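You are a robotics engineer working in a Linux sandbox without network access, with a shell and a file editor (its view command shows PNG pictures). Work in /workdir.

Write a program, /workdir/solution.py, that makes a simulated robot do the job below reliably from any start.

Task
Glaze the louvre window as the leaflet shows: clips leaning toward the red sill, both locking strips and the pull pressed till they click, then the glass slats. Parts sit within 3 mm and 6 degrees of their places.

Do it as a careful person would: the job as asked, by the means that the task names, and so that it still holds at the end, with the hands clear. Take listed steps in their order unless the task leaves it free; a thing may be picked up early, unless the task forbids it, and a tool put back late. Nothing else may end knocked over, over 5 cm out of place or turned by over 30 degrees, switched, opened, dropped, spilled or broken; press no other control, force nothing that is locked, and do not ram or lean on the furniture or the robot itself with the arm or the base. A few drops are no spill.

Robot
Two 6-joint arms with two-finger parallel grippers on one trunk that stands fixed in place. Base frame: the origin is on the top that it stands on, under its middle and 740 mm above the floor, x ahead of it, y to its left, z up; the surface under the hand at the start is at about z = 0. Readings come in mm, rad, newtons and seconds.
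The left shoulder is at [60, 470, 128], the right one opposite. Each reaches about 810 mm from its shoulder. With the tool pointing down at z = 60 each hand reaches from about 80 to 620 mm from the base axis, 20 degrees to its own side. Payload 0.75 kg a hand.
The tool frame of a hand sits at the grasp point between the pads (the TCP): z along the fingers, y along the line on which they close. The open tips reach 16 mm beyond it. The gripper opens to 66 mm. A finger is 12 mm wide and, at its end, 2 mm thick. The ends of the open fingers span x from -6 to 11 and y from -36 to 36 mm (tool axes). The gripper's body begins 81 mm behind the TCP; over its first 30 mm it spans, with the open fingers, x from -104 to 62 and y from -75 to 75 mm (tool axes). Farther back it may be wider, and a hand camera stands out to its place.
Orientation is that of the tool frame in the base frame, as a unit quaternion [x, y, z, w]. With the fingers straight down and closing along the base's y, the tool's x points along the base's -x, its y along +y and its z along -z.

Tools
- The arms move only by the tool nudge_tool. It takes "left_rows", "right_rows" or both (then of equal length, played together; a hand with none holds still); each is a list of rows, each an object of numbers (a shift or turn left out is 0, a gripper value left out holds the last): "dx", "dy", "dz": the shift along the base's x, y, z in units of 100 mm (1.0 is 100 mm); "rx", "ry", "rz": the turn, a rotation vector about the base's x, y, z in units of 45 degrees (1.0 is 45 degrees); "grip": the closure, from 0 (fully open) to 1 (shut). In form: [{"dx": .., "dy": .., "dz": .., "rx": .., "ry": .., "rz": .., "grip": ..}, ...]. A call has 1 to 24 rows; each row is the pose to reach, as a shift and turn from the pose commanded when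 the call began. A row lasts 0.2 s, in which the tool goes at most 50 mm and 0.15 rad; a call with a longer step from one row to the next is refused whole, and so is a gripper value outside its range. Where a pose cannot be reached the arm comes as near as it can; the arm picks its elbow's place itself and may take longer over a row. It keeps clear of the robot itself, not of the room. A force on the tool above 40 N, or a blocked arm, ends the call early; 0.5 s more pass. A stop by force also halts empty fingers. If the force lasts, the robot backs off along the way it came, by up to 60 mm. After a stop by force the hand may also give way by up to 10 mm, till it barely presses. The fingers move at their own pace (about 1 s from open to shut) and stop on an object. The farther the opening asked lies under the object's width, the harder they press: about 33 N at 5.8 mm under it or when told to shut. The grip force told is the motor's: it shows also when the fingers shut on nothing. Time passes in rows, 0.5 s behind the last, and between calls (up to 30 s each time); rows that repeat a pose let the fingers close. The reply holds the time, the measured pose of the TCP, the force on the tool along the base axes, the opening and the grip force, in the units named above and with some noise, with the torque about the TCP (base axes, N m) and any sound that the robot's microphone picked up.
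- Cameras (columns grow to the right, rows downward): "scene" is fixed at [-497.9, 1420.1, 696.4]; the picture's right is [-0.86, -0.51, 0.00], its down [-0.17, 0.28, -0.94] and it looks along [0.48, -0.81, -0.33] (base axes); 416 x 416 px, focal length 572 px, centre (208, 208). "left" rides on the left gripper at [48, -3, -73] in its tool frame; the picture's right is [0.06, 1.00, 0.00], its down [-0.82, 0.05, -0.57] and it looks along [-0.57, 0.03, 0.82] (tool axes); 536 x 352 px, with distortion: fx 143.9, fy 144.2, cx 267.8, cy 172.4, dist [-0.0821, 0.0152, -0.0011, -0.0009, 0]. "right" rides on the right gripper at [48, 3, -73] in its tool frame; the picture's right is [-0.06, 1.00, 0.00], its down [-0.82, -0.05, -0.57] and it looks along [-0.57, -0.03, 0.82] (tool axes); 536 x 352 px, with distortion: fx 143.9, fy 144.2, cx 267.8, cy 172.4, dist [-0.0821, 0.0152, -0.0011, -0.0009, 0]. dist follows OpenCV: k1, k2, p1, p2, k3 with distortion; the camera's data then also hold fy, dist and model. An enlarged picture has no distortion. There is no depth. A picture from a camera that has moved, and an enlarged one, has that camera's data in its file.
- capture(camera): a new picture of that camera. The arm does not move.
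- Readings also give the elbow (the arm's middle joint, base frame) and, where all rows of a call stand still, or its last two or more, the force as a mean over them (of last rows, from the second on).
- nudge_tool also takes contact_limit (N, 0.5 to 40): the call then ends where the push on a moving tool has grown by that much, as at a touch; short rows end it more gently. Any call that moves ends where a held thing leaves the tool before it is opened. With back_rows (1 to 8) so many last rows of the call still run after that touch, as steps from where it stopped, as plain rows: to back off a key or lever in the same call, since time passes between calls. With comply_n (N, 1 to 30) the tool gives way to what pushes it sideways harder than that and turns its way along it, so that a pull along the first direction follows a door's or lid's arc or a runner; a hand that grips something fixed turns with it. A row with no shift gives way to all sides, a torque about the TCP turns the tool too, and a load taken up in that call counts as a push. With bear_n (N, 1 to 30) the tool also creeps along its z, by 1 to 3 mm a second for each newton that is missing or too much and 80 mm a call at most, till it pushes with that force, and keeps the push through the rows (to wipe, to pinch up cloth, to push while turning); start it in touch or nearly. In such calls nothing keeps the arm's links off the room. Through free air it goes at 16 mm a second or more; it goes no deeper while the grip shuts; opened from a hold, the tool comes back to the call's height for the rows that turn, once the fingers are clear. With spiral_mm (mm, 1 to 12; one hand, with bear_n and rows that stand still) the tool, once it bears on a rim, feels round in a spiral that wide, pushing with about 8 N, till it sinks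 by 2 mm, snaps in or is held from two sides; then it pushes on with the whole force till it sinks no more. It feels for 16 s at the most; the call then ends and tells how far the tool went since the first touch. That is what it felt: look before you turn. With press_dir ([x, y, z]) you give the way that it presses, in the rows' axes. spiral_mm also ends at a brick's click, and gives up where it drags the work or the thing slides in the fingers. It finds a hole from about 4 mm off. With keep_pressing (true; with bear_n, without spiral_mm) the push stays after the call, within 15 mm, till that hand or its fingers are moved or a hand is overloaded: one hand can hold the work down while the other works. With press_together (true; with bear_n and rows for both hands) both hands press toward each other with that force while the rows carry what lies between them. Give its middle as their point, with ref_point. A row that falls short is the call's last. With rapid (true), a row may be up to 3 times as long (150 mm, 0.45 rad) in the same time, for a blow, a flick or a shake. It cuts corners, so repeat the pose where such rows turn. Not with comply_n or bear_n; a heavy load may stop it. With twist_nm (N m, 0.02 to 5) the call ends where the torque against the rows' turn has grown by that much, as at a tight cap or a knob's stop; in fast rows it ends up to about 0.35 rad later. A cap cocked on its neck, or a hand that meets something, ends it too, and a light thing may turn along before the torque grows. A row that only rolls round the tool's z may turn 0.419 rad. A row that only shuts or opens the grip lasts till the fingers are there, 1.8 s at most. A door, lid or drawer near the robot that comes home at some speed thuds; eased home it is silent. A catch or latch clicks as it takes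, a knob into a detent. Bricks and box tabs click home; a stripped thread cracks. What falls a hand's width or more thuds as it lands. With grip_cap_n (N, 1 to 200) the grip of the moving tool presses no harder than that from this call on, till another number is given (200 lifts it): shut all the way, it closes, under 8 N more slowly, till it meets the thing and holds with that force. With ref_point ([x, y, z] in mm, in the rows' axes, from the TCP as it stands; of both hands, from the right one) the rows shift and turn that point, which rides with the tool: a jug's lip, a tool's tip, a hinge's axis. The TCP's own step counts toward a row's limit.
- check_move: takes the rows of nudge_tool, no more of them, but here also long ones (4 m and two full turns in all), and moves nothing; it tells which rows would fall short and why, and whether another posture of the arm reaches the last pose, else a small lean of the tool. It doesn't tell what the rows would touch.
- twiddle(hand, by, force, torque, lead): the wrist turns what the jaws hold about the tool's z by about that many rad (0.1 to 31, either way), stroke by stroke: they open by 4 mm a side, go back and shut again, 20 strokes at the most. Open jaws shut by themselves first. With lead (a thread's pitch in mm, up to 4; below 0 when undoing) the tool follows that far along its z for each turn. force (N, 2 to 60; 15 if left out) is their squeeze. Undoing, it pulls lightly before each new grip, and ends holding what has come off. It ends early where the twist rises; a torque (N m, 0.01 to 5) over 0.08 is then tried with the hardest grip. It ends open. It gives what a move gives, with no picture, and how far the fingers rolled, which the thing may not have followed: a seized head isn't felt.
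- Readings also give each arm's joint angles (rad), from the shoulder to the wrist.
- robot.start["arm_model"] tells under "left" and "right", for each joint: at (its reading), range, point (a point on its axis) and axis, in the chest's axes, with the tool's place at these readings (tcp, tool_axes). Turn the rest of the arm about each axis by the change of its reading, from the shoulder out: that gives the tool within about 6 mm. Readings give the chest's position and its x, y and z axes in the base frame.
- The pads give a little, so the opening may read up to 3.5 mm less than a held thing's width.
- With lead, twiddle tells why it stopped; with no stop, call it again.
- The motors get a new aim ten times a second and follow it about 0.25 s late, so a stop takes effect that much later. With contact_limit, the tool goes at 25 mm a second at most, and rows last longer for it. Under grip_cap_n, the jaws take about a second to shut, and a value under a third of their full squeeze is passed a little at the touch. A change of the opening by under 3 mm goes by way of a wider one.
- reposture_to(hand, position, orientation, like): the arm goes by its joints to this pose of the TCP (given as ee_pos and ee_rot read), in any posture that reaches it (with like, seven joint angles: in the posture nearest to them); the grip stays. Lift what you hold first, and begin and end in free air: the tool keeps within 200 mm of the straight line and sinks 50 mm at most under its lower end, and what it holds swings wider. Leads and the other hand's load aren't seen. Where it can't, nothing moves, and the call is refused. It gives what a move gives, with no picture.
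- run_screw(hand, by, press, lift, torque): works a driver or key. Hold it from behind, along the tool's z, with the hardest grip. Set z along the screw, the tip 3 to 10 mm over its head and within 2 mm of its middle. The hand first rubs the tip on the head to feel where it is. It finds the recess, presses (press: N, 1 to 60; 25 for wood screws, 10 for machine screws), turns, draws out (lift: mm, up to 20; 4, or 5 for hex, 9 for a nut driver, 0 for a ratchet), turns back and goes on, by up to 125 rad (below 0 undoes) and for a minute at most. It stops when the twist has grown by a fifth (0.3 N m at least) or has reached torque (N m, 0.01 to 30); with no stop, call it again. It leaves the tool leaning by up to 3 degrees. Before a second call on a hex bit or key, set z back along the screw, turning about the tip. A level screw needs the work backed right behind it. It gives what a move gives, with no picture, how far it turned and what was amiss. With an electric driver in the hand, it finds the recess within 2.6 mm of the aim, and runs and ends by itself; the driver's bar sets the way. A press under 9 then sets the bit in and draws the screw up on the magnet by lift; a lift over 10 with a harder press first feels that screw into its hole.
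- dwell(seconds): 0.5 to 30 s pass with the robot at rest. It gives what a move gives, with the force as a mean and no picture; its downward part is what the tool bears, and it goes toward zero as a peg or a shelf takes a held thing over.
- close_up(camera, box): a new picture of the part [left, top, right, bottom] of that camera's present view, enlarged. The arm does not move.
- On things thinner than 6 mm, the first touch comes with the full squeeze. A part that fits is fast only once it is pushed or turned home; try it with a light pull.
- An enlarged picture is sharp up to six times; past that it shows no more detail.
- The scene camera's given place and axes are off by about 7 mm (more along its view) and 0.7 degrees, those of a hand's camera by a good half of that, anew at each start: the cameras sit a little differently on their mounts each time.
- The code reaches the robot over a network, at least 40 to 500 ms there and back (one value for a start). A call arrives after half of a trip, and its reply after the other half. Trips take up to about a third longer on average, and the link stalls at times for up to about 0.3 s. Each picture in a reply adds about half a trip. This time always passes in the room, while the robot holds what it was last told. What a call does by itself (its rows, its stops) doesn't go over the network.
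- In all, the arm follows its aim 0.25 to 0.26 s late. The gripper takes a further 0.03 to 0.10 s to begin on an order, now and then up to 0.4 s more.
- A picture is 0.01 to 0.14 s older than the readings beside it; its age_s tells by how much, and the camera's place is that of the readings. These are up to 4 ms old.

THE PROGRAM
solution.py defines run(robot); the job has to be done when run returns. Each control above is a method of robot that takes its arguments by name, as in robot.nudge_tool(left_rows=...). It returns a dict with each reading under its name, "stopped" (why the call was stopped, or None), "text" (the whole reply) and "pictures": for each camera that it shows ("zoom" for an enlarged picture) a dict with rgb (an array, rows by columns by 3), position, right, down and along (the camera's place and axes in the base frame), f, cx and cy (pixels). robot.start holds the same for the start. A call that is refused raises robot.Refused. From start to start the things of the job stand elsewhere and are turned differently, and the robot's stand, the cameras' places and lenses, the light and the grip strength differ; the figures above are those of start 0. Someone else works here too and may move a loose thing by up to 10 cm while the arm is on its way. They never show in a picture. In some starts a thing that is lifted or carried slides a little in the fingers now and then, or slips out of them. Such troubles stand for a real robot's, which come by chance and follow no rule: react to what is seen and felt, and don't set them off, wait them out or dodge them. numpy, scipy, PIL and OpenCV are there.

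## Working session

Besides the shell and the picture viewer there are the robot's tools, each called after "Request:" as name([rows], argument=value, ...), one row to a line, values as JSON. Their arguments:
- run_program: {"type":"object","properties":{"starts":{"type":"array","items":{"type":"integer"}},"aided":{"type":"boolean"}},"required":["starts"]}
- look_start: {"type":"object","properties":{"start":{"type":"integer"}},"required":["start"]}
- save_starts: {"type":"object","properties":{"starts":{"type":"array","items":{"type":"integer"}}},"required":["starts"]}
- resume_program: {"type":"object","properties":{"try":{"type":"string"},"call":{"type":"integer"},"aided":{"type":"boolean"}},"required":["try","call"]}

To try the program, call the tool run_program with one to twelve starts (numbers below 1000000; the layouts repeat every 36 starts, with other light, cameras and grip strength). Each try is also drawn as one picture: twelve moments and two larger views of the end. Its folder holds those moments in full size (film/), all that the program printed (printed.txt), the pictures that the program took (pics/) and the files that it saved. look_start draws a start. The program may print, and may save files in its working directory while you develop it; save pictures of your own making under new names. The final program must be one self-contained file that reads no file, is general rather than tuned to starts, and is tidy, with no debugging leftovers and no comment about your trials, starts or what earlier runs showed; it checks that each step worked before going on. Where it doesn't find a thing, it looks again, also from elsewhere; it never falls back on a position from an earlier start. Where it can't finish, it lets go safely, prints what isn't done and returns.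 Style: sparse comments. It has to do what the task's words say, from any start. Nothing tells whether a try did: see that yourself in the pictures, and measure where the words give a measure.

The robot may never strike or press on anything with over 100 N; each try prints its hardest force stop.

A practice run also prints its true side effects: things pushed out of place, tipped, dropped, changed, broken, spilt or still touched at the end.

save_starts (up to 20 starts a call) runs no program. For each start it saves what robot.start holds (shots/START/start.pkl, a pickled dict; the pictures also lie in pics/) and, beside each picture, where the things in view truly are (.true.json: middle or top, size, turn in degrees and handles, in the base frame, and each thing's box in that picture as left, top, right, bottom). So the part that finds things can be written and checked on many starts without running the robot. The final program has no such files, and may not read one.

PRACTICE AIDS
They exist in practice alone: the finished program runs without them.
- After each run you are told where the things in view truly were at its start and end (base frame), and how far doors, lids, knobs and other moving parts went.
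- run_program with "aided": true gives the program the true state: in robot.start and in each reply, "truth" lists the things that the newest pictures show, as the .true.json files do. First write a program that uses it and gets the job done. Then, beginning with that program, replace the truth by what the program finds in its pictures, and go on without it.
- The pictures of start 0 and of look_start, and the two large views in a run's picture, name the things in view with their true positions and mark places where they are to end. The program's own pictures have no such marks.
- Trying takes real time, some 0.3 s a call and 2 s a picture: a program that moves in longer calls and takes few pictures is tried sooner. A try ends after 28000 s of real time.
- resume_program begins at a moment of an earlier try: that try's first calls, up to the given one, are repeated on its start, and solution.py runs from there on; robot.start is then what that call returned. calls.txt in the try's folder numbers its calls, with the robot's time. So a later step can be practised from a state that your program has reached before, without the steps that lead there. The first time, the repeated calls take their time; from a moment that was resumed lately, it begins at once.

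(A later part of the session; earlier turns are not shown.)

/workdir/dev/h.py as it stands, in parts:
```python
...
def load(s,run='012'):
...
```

View /workdir/runs/052_start321/film.png

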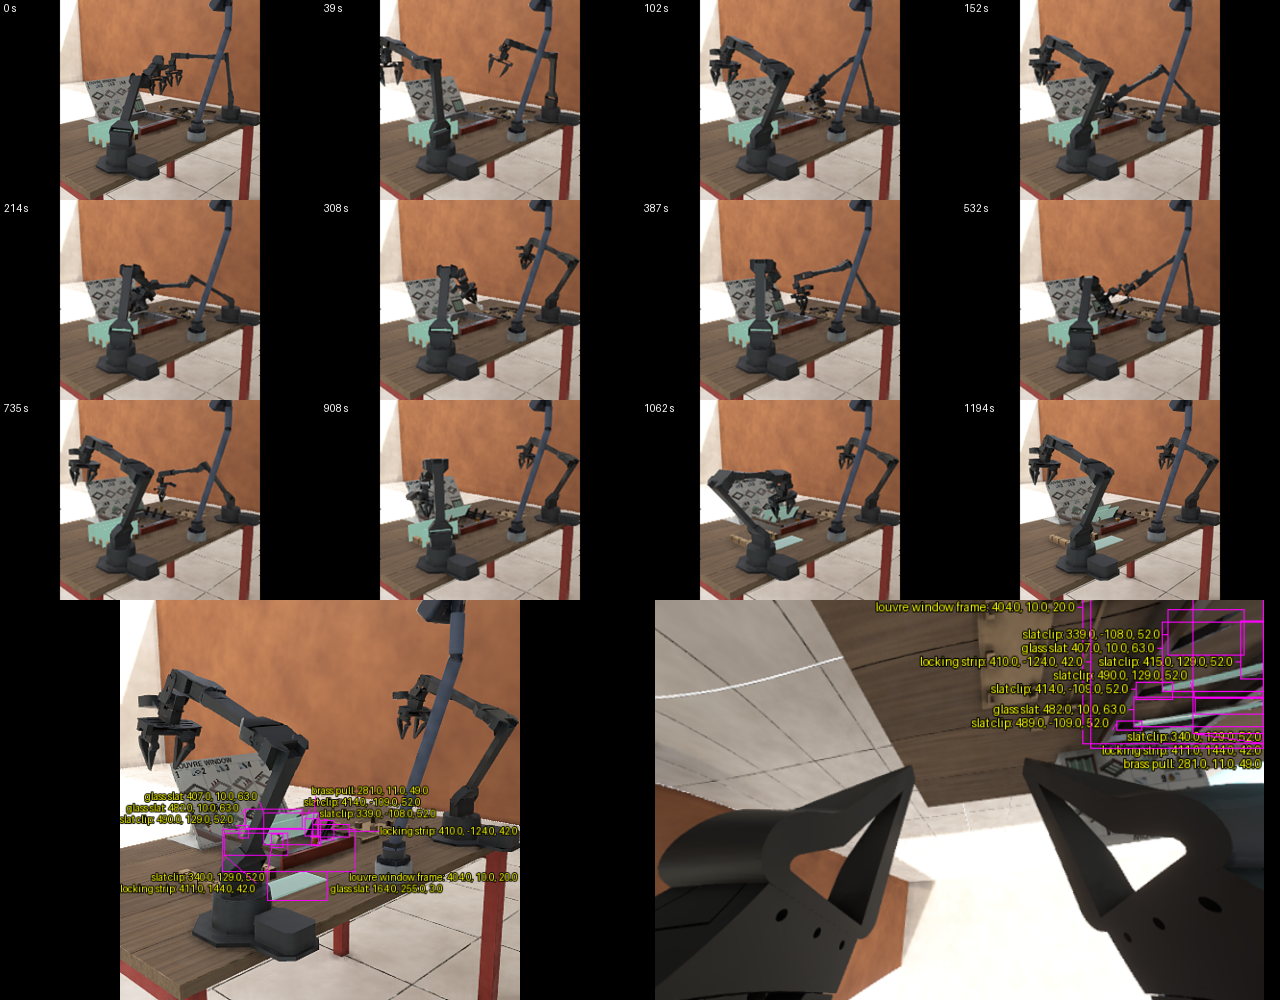

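View /workdir/v/b.png

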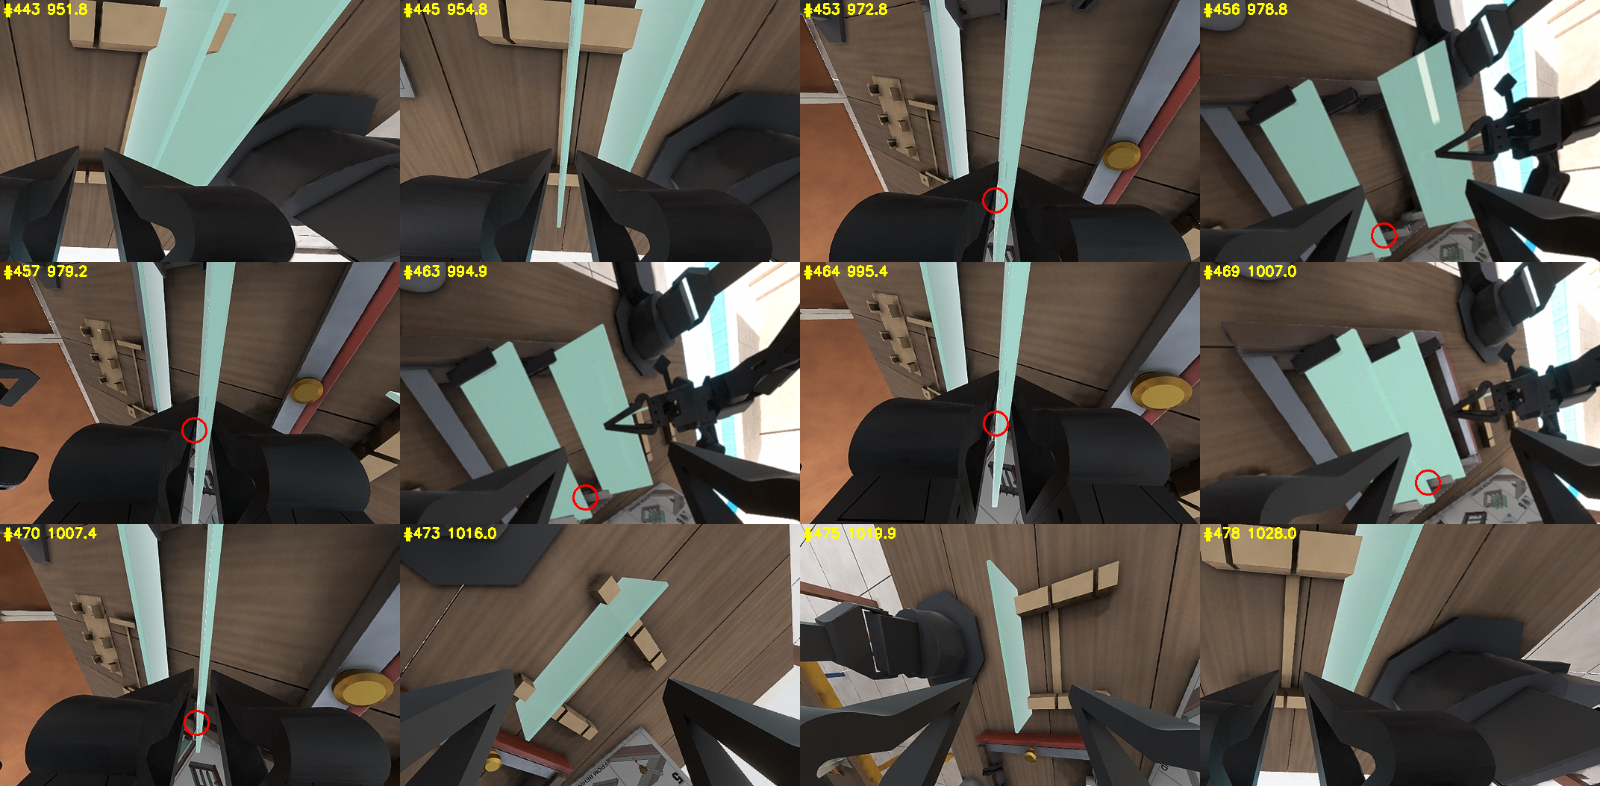

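View /workdir/v/a.png

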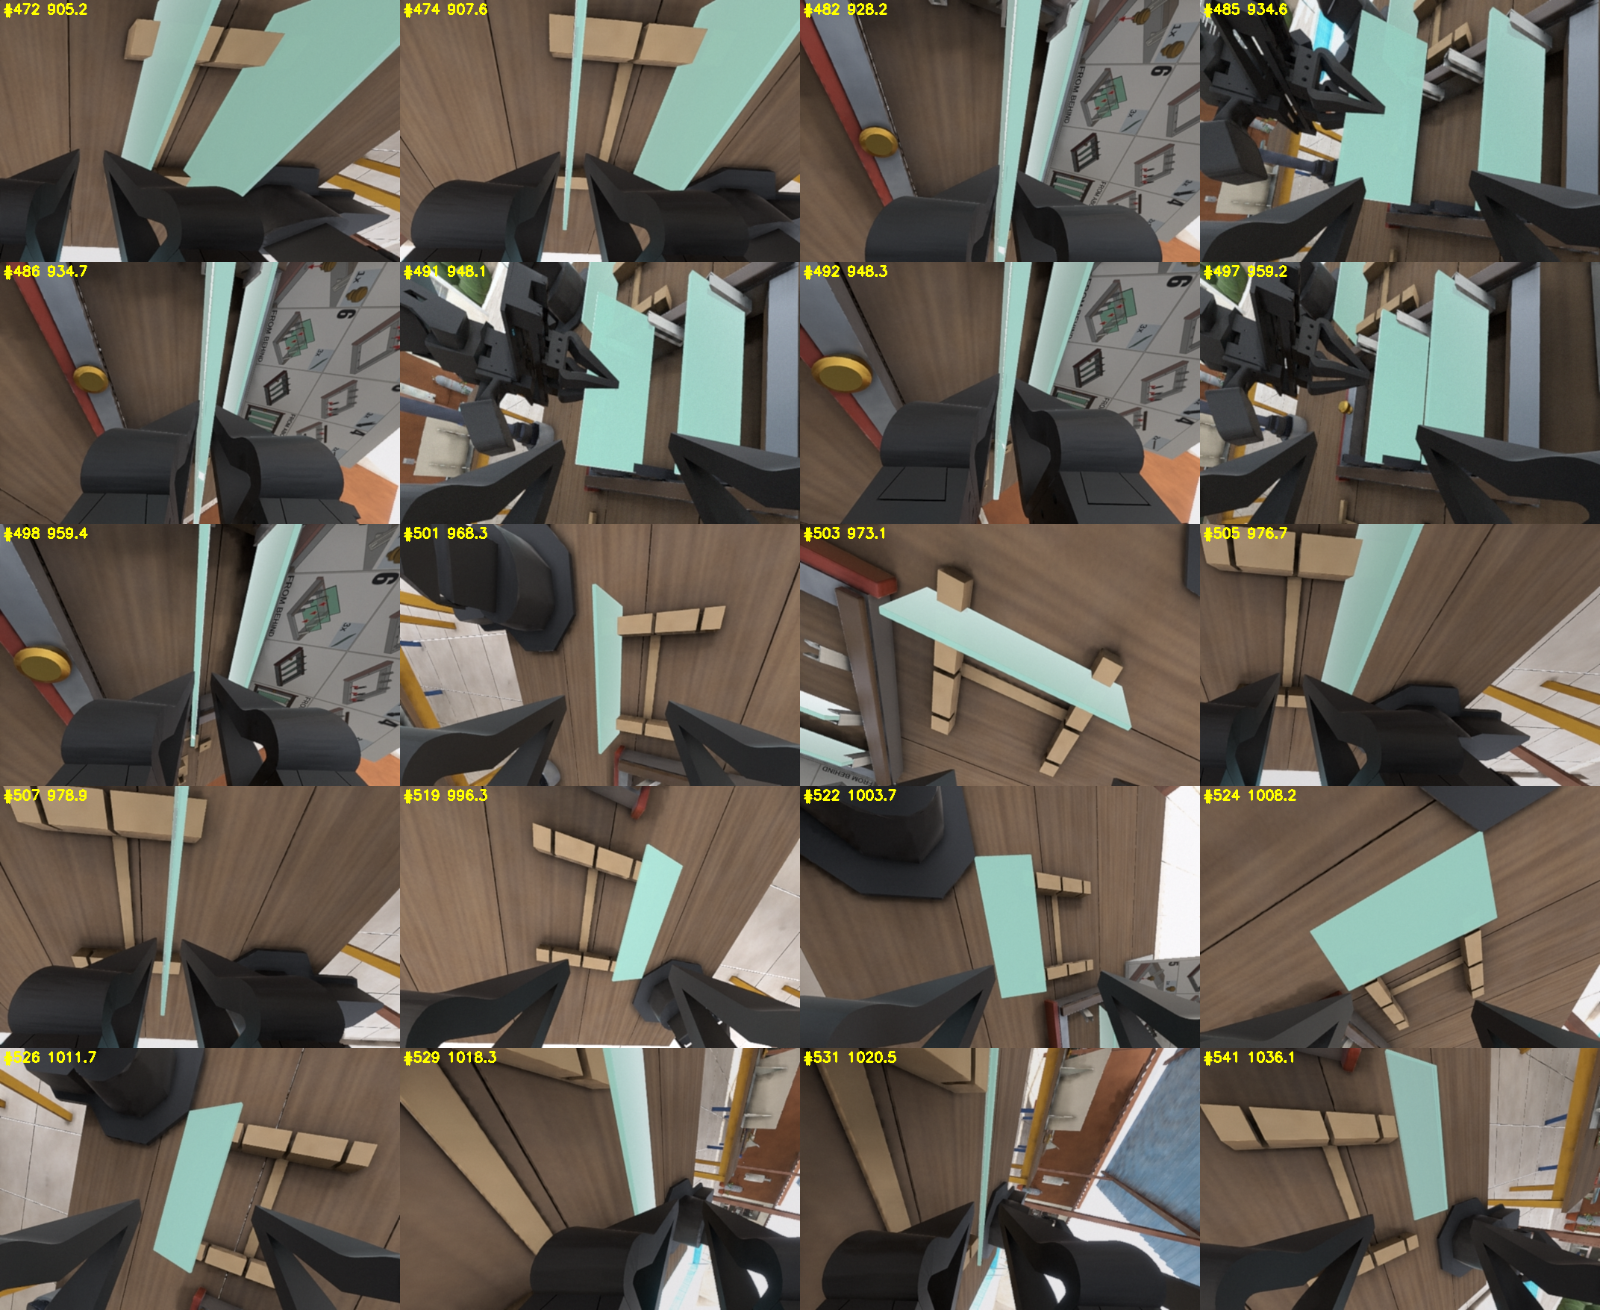

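```bash
cd /workdir; for r in runs/052_*; do echo $r "resyncs:" $(awk '$4=="reposture_to"&&$1>2{printf "%s@%s ",$1,$2}' $r/calls.txt) "| retries:" $(awk '$4=="dwell"{printf "%d ",$2}' $r/calls.txt); done
python3 - <<'E'
import glob, json, cv2, numpy as np
def L(run):
    calls=[l.split() for l in open(f'runs/{run}/calls.txt') if l[0].isdigit()]
    cl=[c for c in calls if c[3]=='close_up']
    fs=sorted(glob.glob(f'runs/{run}/pics/*_zoom.png'),key=lambda f:int(f.split('/')[-1].split('_')[0]))
    return list(zip(fs,cl))
P=np.array([383.5,94,60]); out=[]
for f,c in L('052_start297'):
    j=json.load(open(f[:-4]+'.json'))
    d=P-np.array(j['position']); x,y,z=[d@np.array(j[k]) for k in('right','down','along')]
    u,v=j['cx']+j['f']*x/z,j['cy']+j['f']*y/z
    if z>0 and 20<u<516 and 20<v<331 and float(c[1])>800:
        im=cv2.imread(f); r=int(max(45,70*j['f']/z))
        im=cv2.resize(cv2.getRectSubPix(im,(2*r,2*r),(float(u),float(v))),(300,300),interpolation=cv2.INTER_CUBIC)
        im=np.uint8(255*(im/255.)**.7); cv2.putText(im,'#'+c[0]+' '+c[1],(4,18),0,.6,(0,255,255),2); out.append(im)
out=out[-20:]
while len(out)%5: out.append(out[0]*0)
cv2.imwrite('v/b.png',np.vstack([np.hstack(out[i:i+5]) for i in range(0,len(out),5)]))
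A=L('052_start293'); out=[]
for f,c in A[12::len(A)//35][:35]:
    im=cv2.imread(f); cv2.putText(im,'#'+c[0]+' '+c[1],(4,26),0,.9,(0,255,255),2); out.append(cv2.resize(im,(240,157)))
while len(out)%7: out.append(out[0]*0)
cv2.imwrite('v/a.png',np.vstack([np.hstack(out[i:i+7]) for i in range(0,len(out),7)]))
E
```

```text
runs/052_start293 resyncs: | retries: 142 257 264 327 335 357 385 429 487 544 576 623 646 672 699 808 857 905 948 987 1015 1075 1118 1141 1183 1228 1261 1289 1312 1346 1376 1410 1500 1530 1639 1898 2039
runs/052_start297 resyncs: | retries: 497
runs/052_start300 resyncs: | retries: 599 790 836 855
runs/052_start303 resyncs: | retries: 766
runs/052_start306 resyncs: | retries: 283 336
runs/052_start308 resyncs: | retries: 452 816
runs/052_start315 resyncs: | retries:
runs/052_start321 resyncs: 514@990.6 515@991.5 | retries: 262 993 1030 1042 1049 1057 1063 1071 1077 1086 1093 1101 1110 1117 1126 1137 1146 1154 1162 1168 1176 1185
runs/052_start323 resyncs: 130@314.1 131@315.2 | retries: 317 362 511
runs/052_start325 resyncs: | retries: 233 348 549
```

View /workdir/v/b.png

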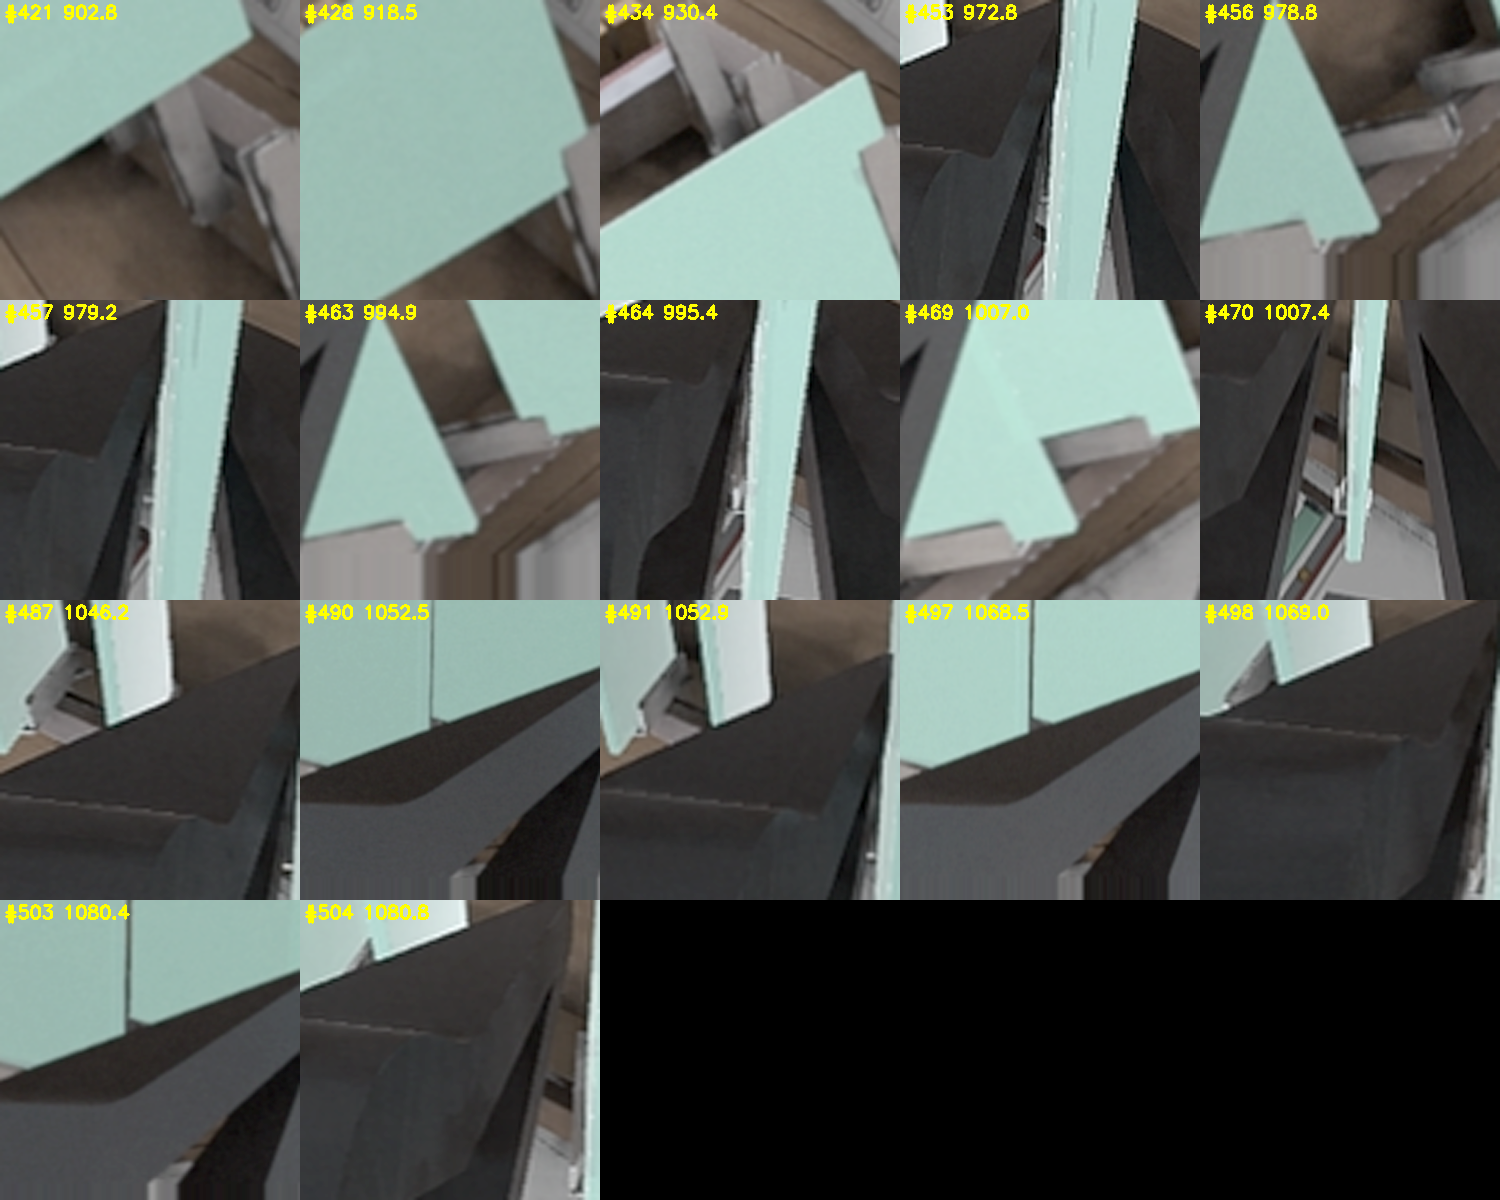

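View /workdir/v/a.png

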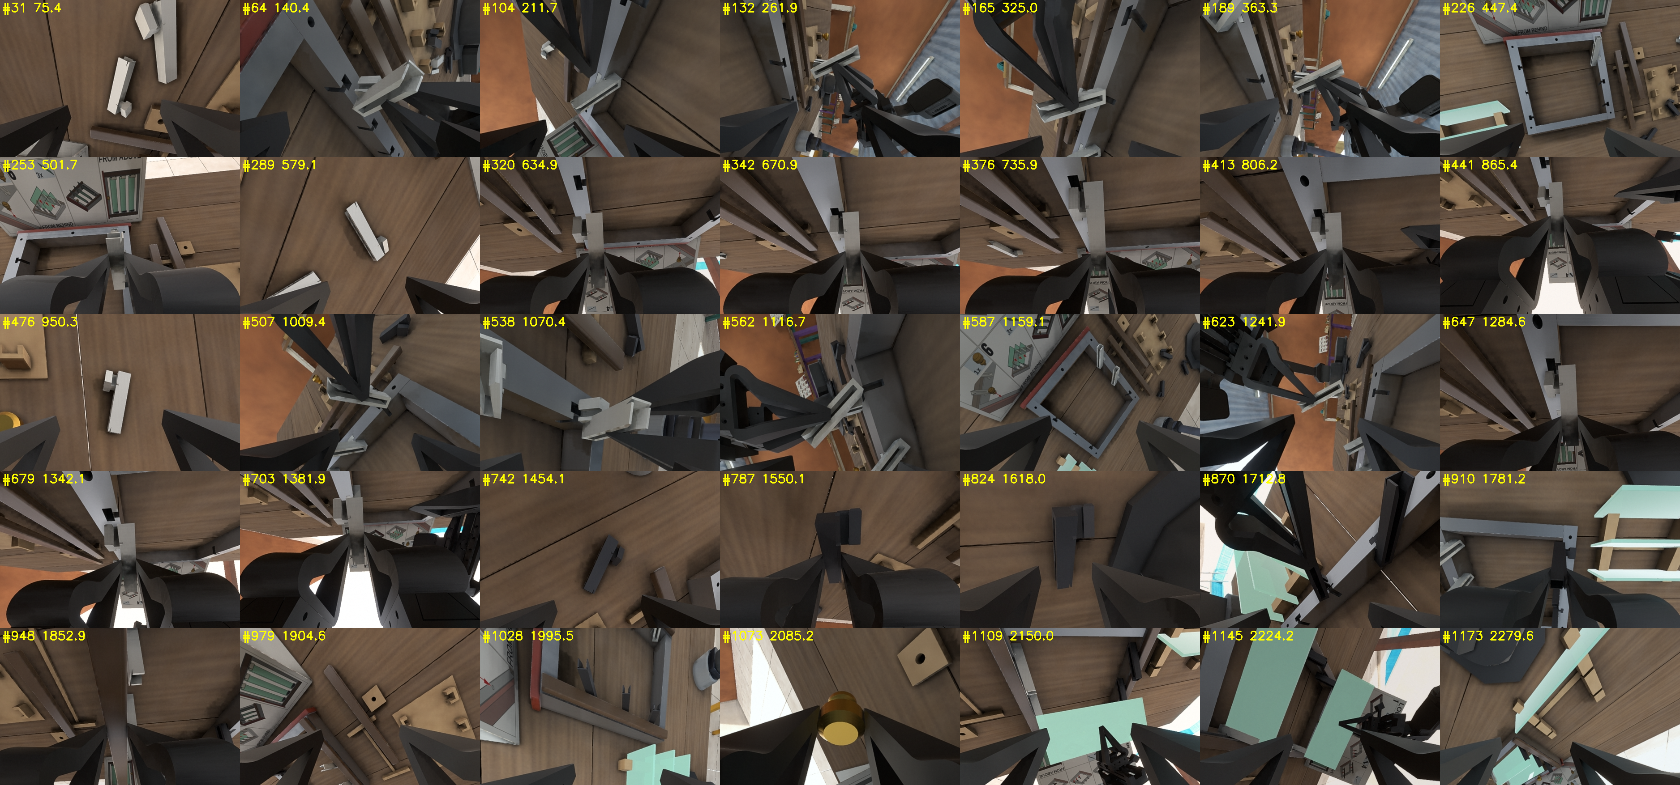

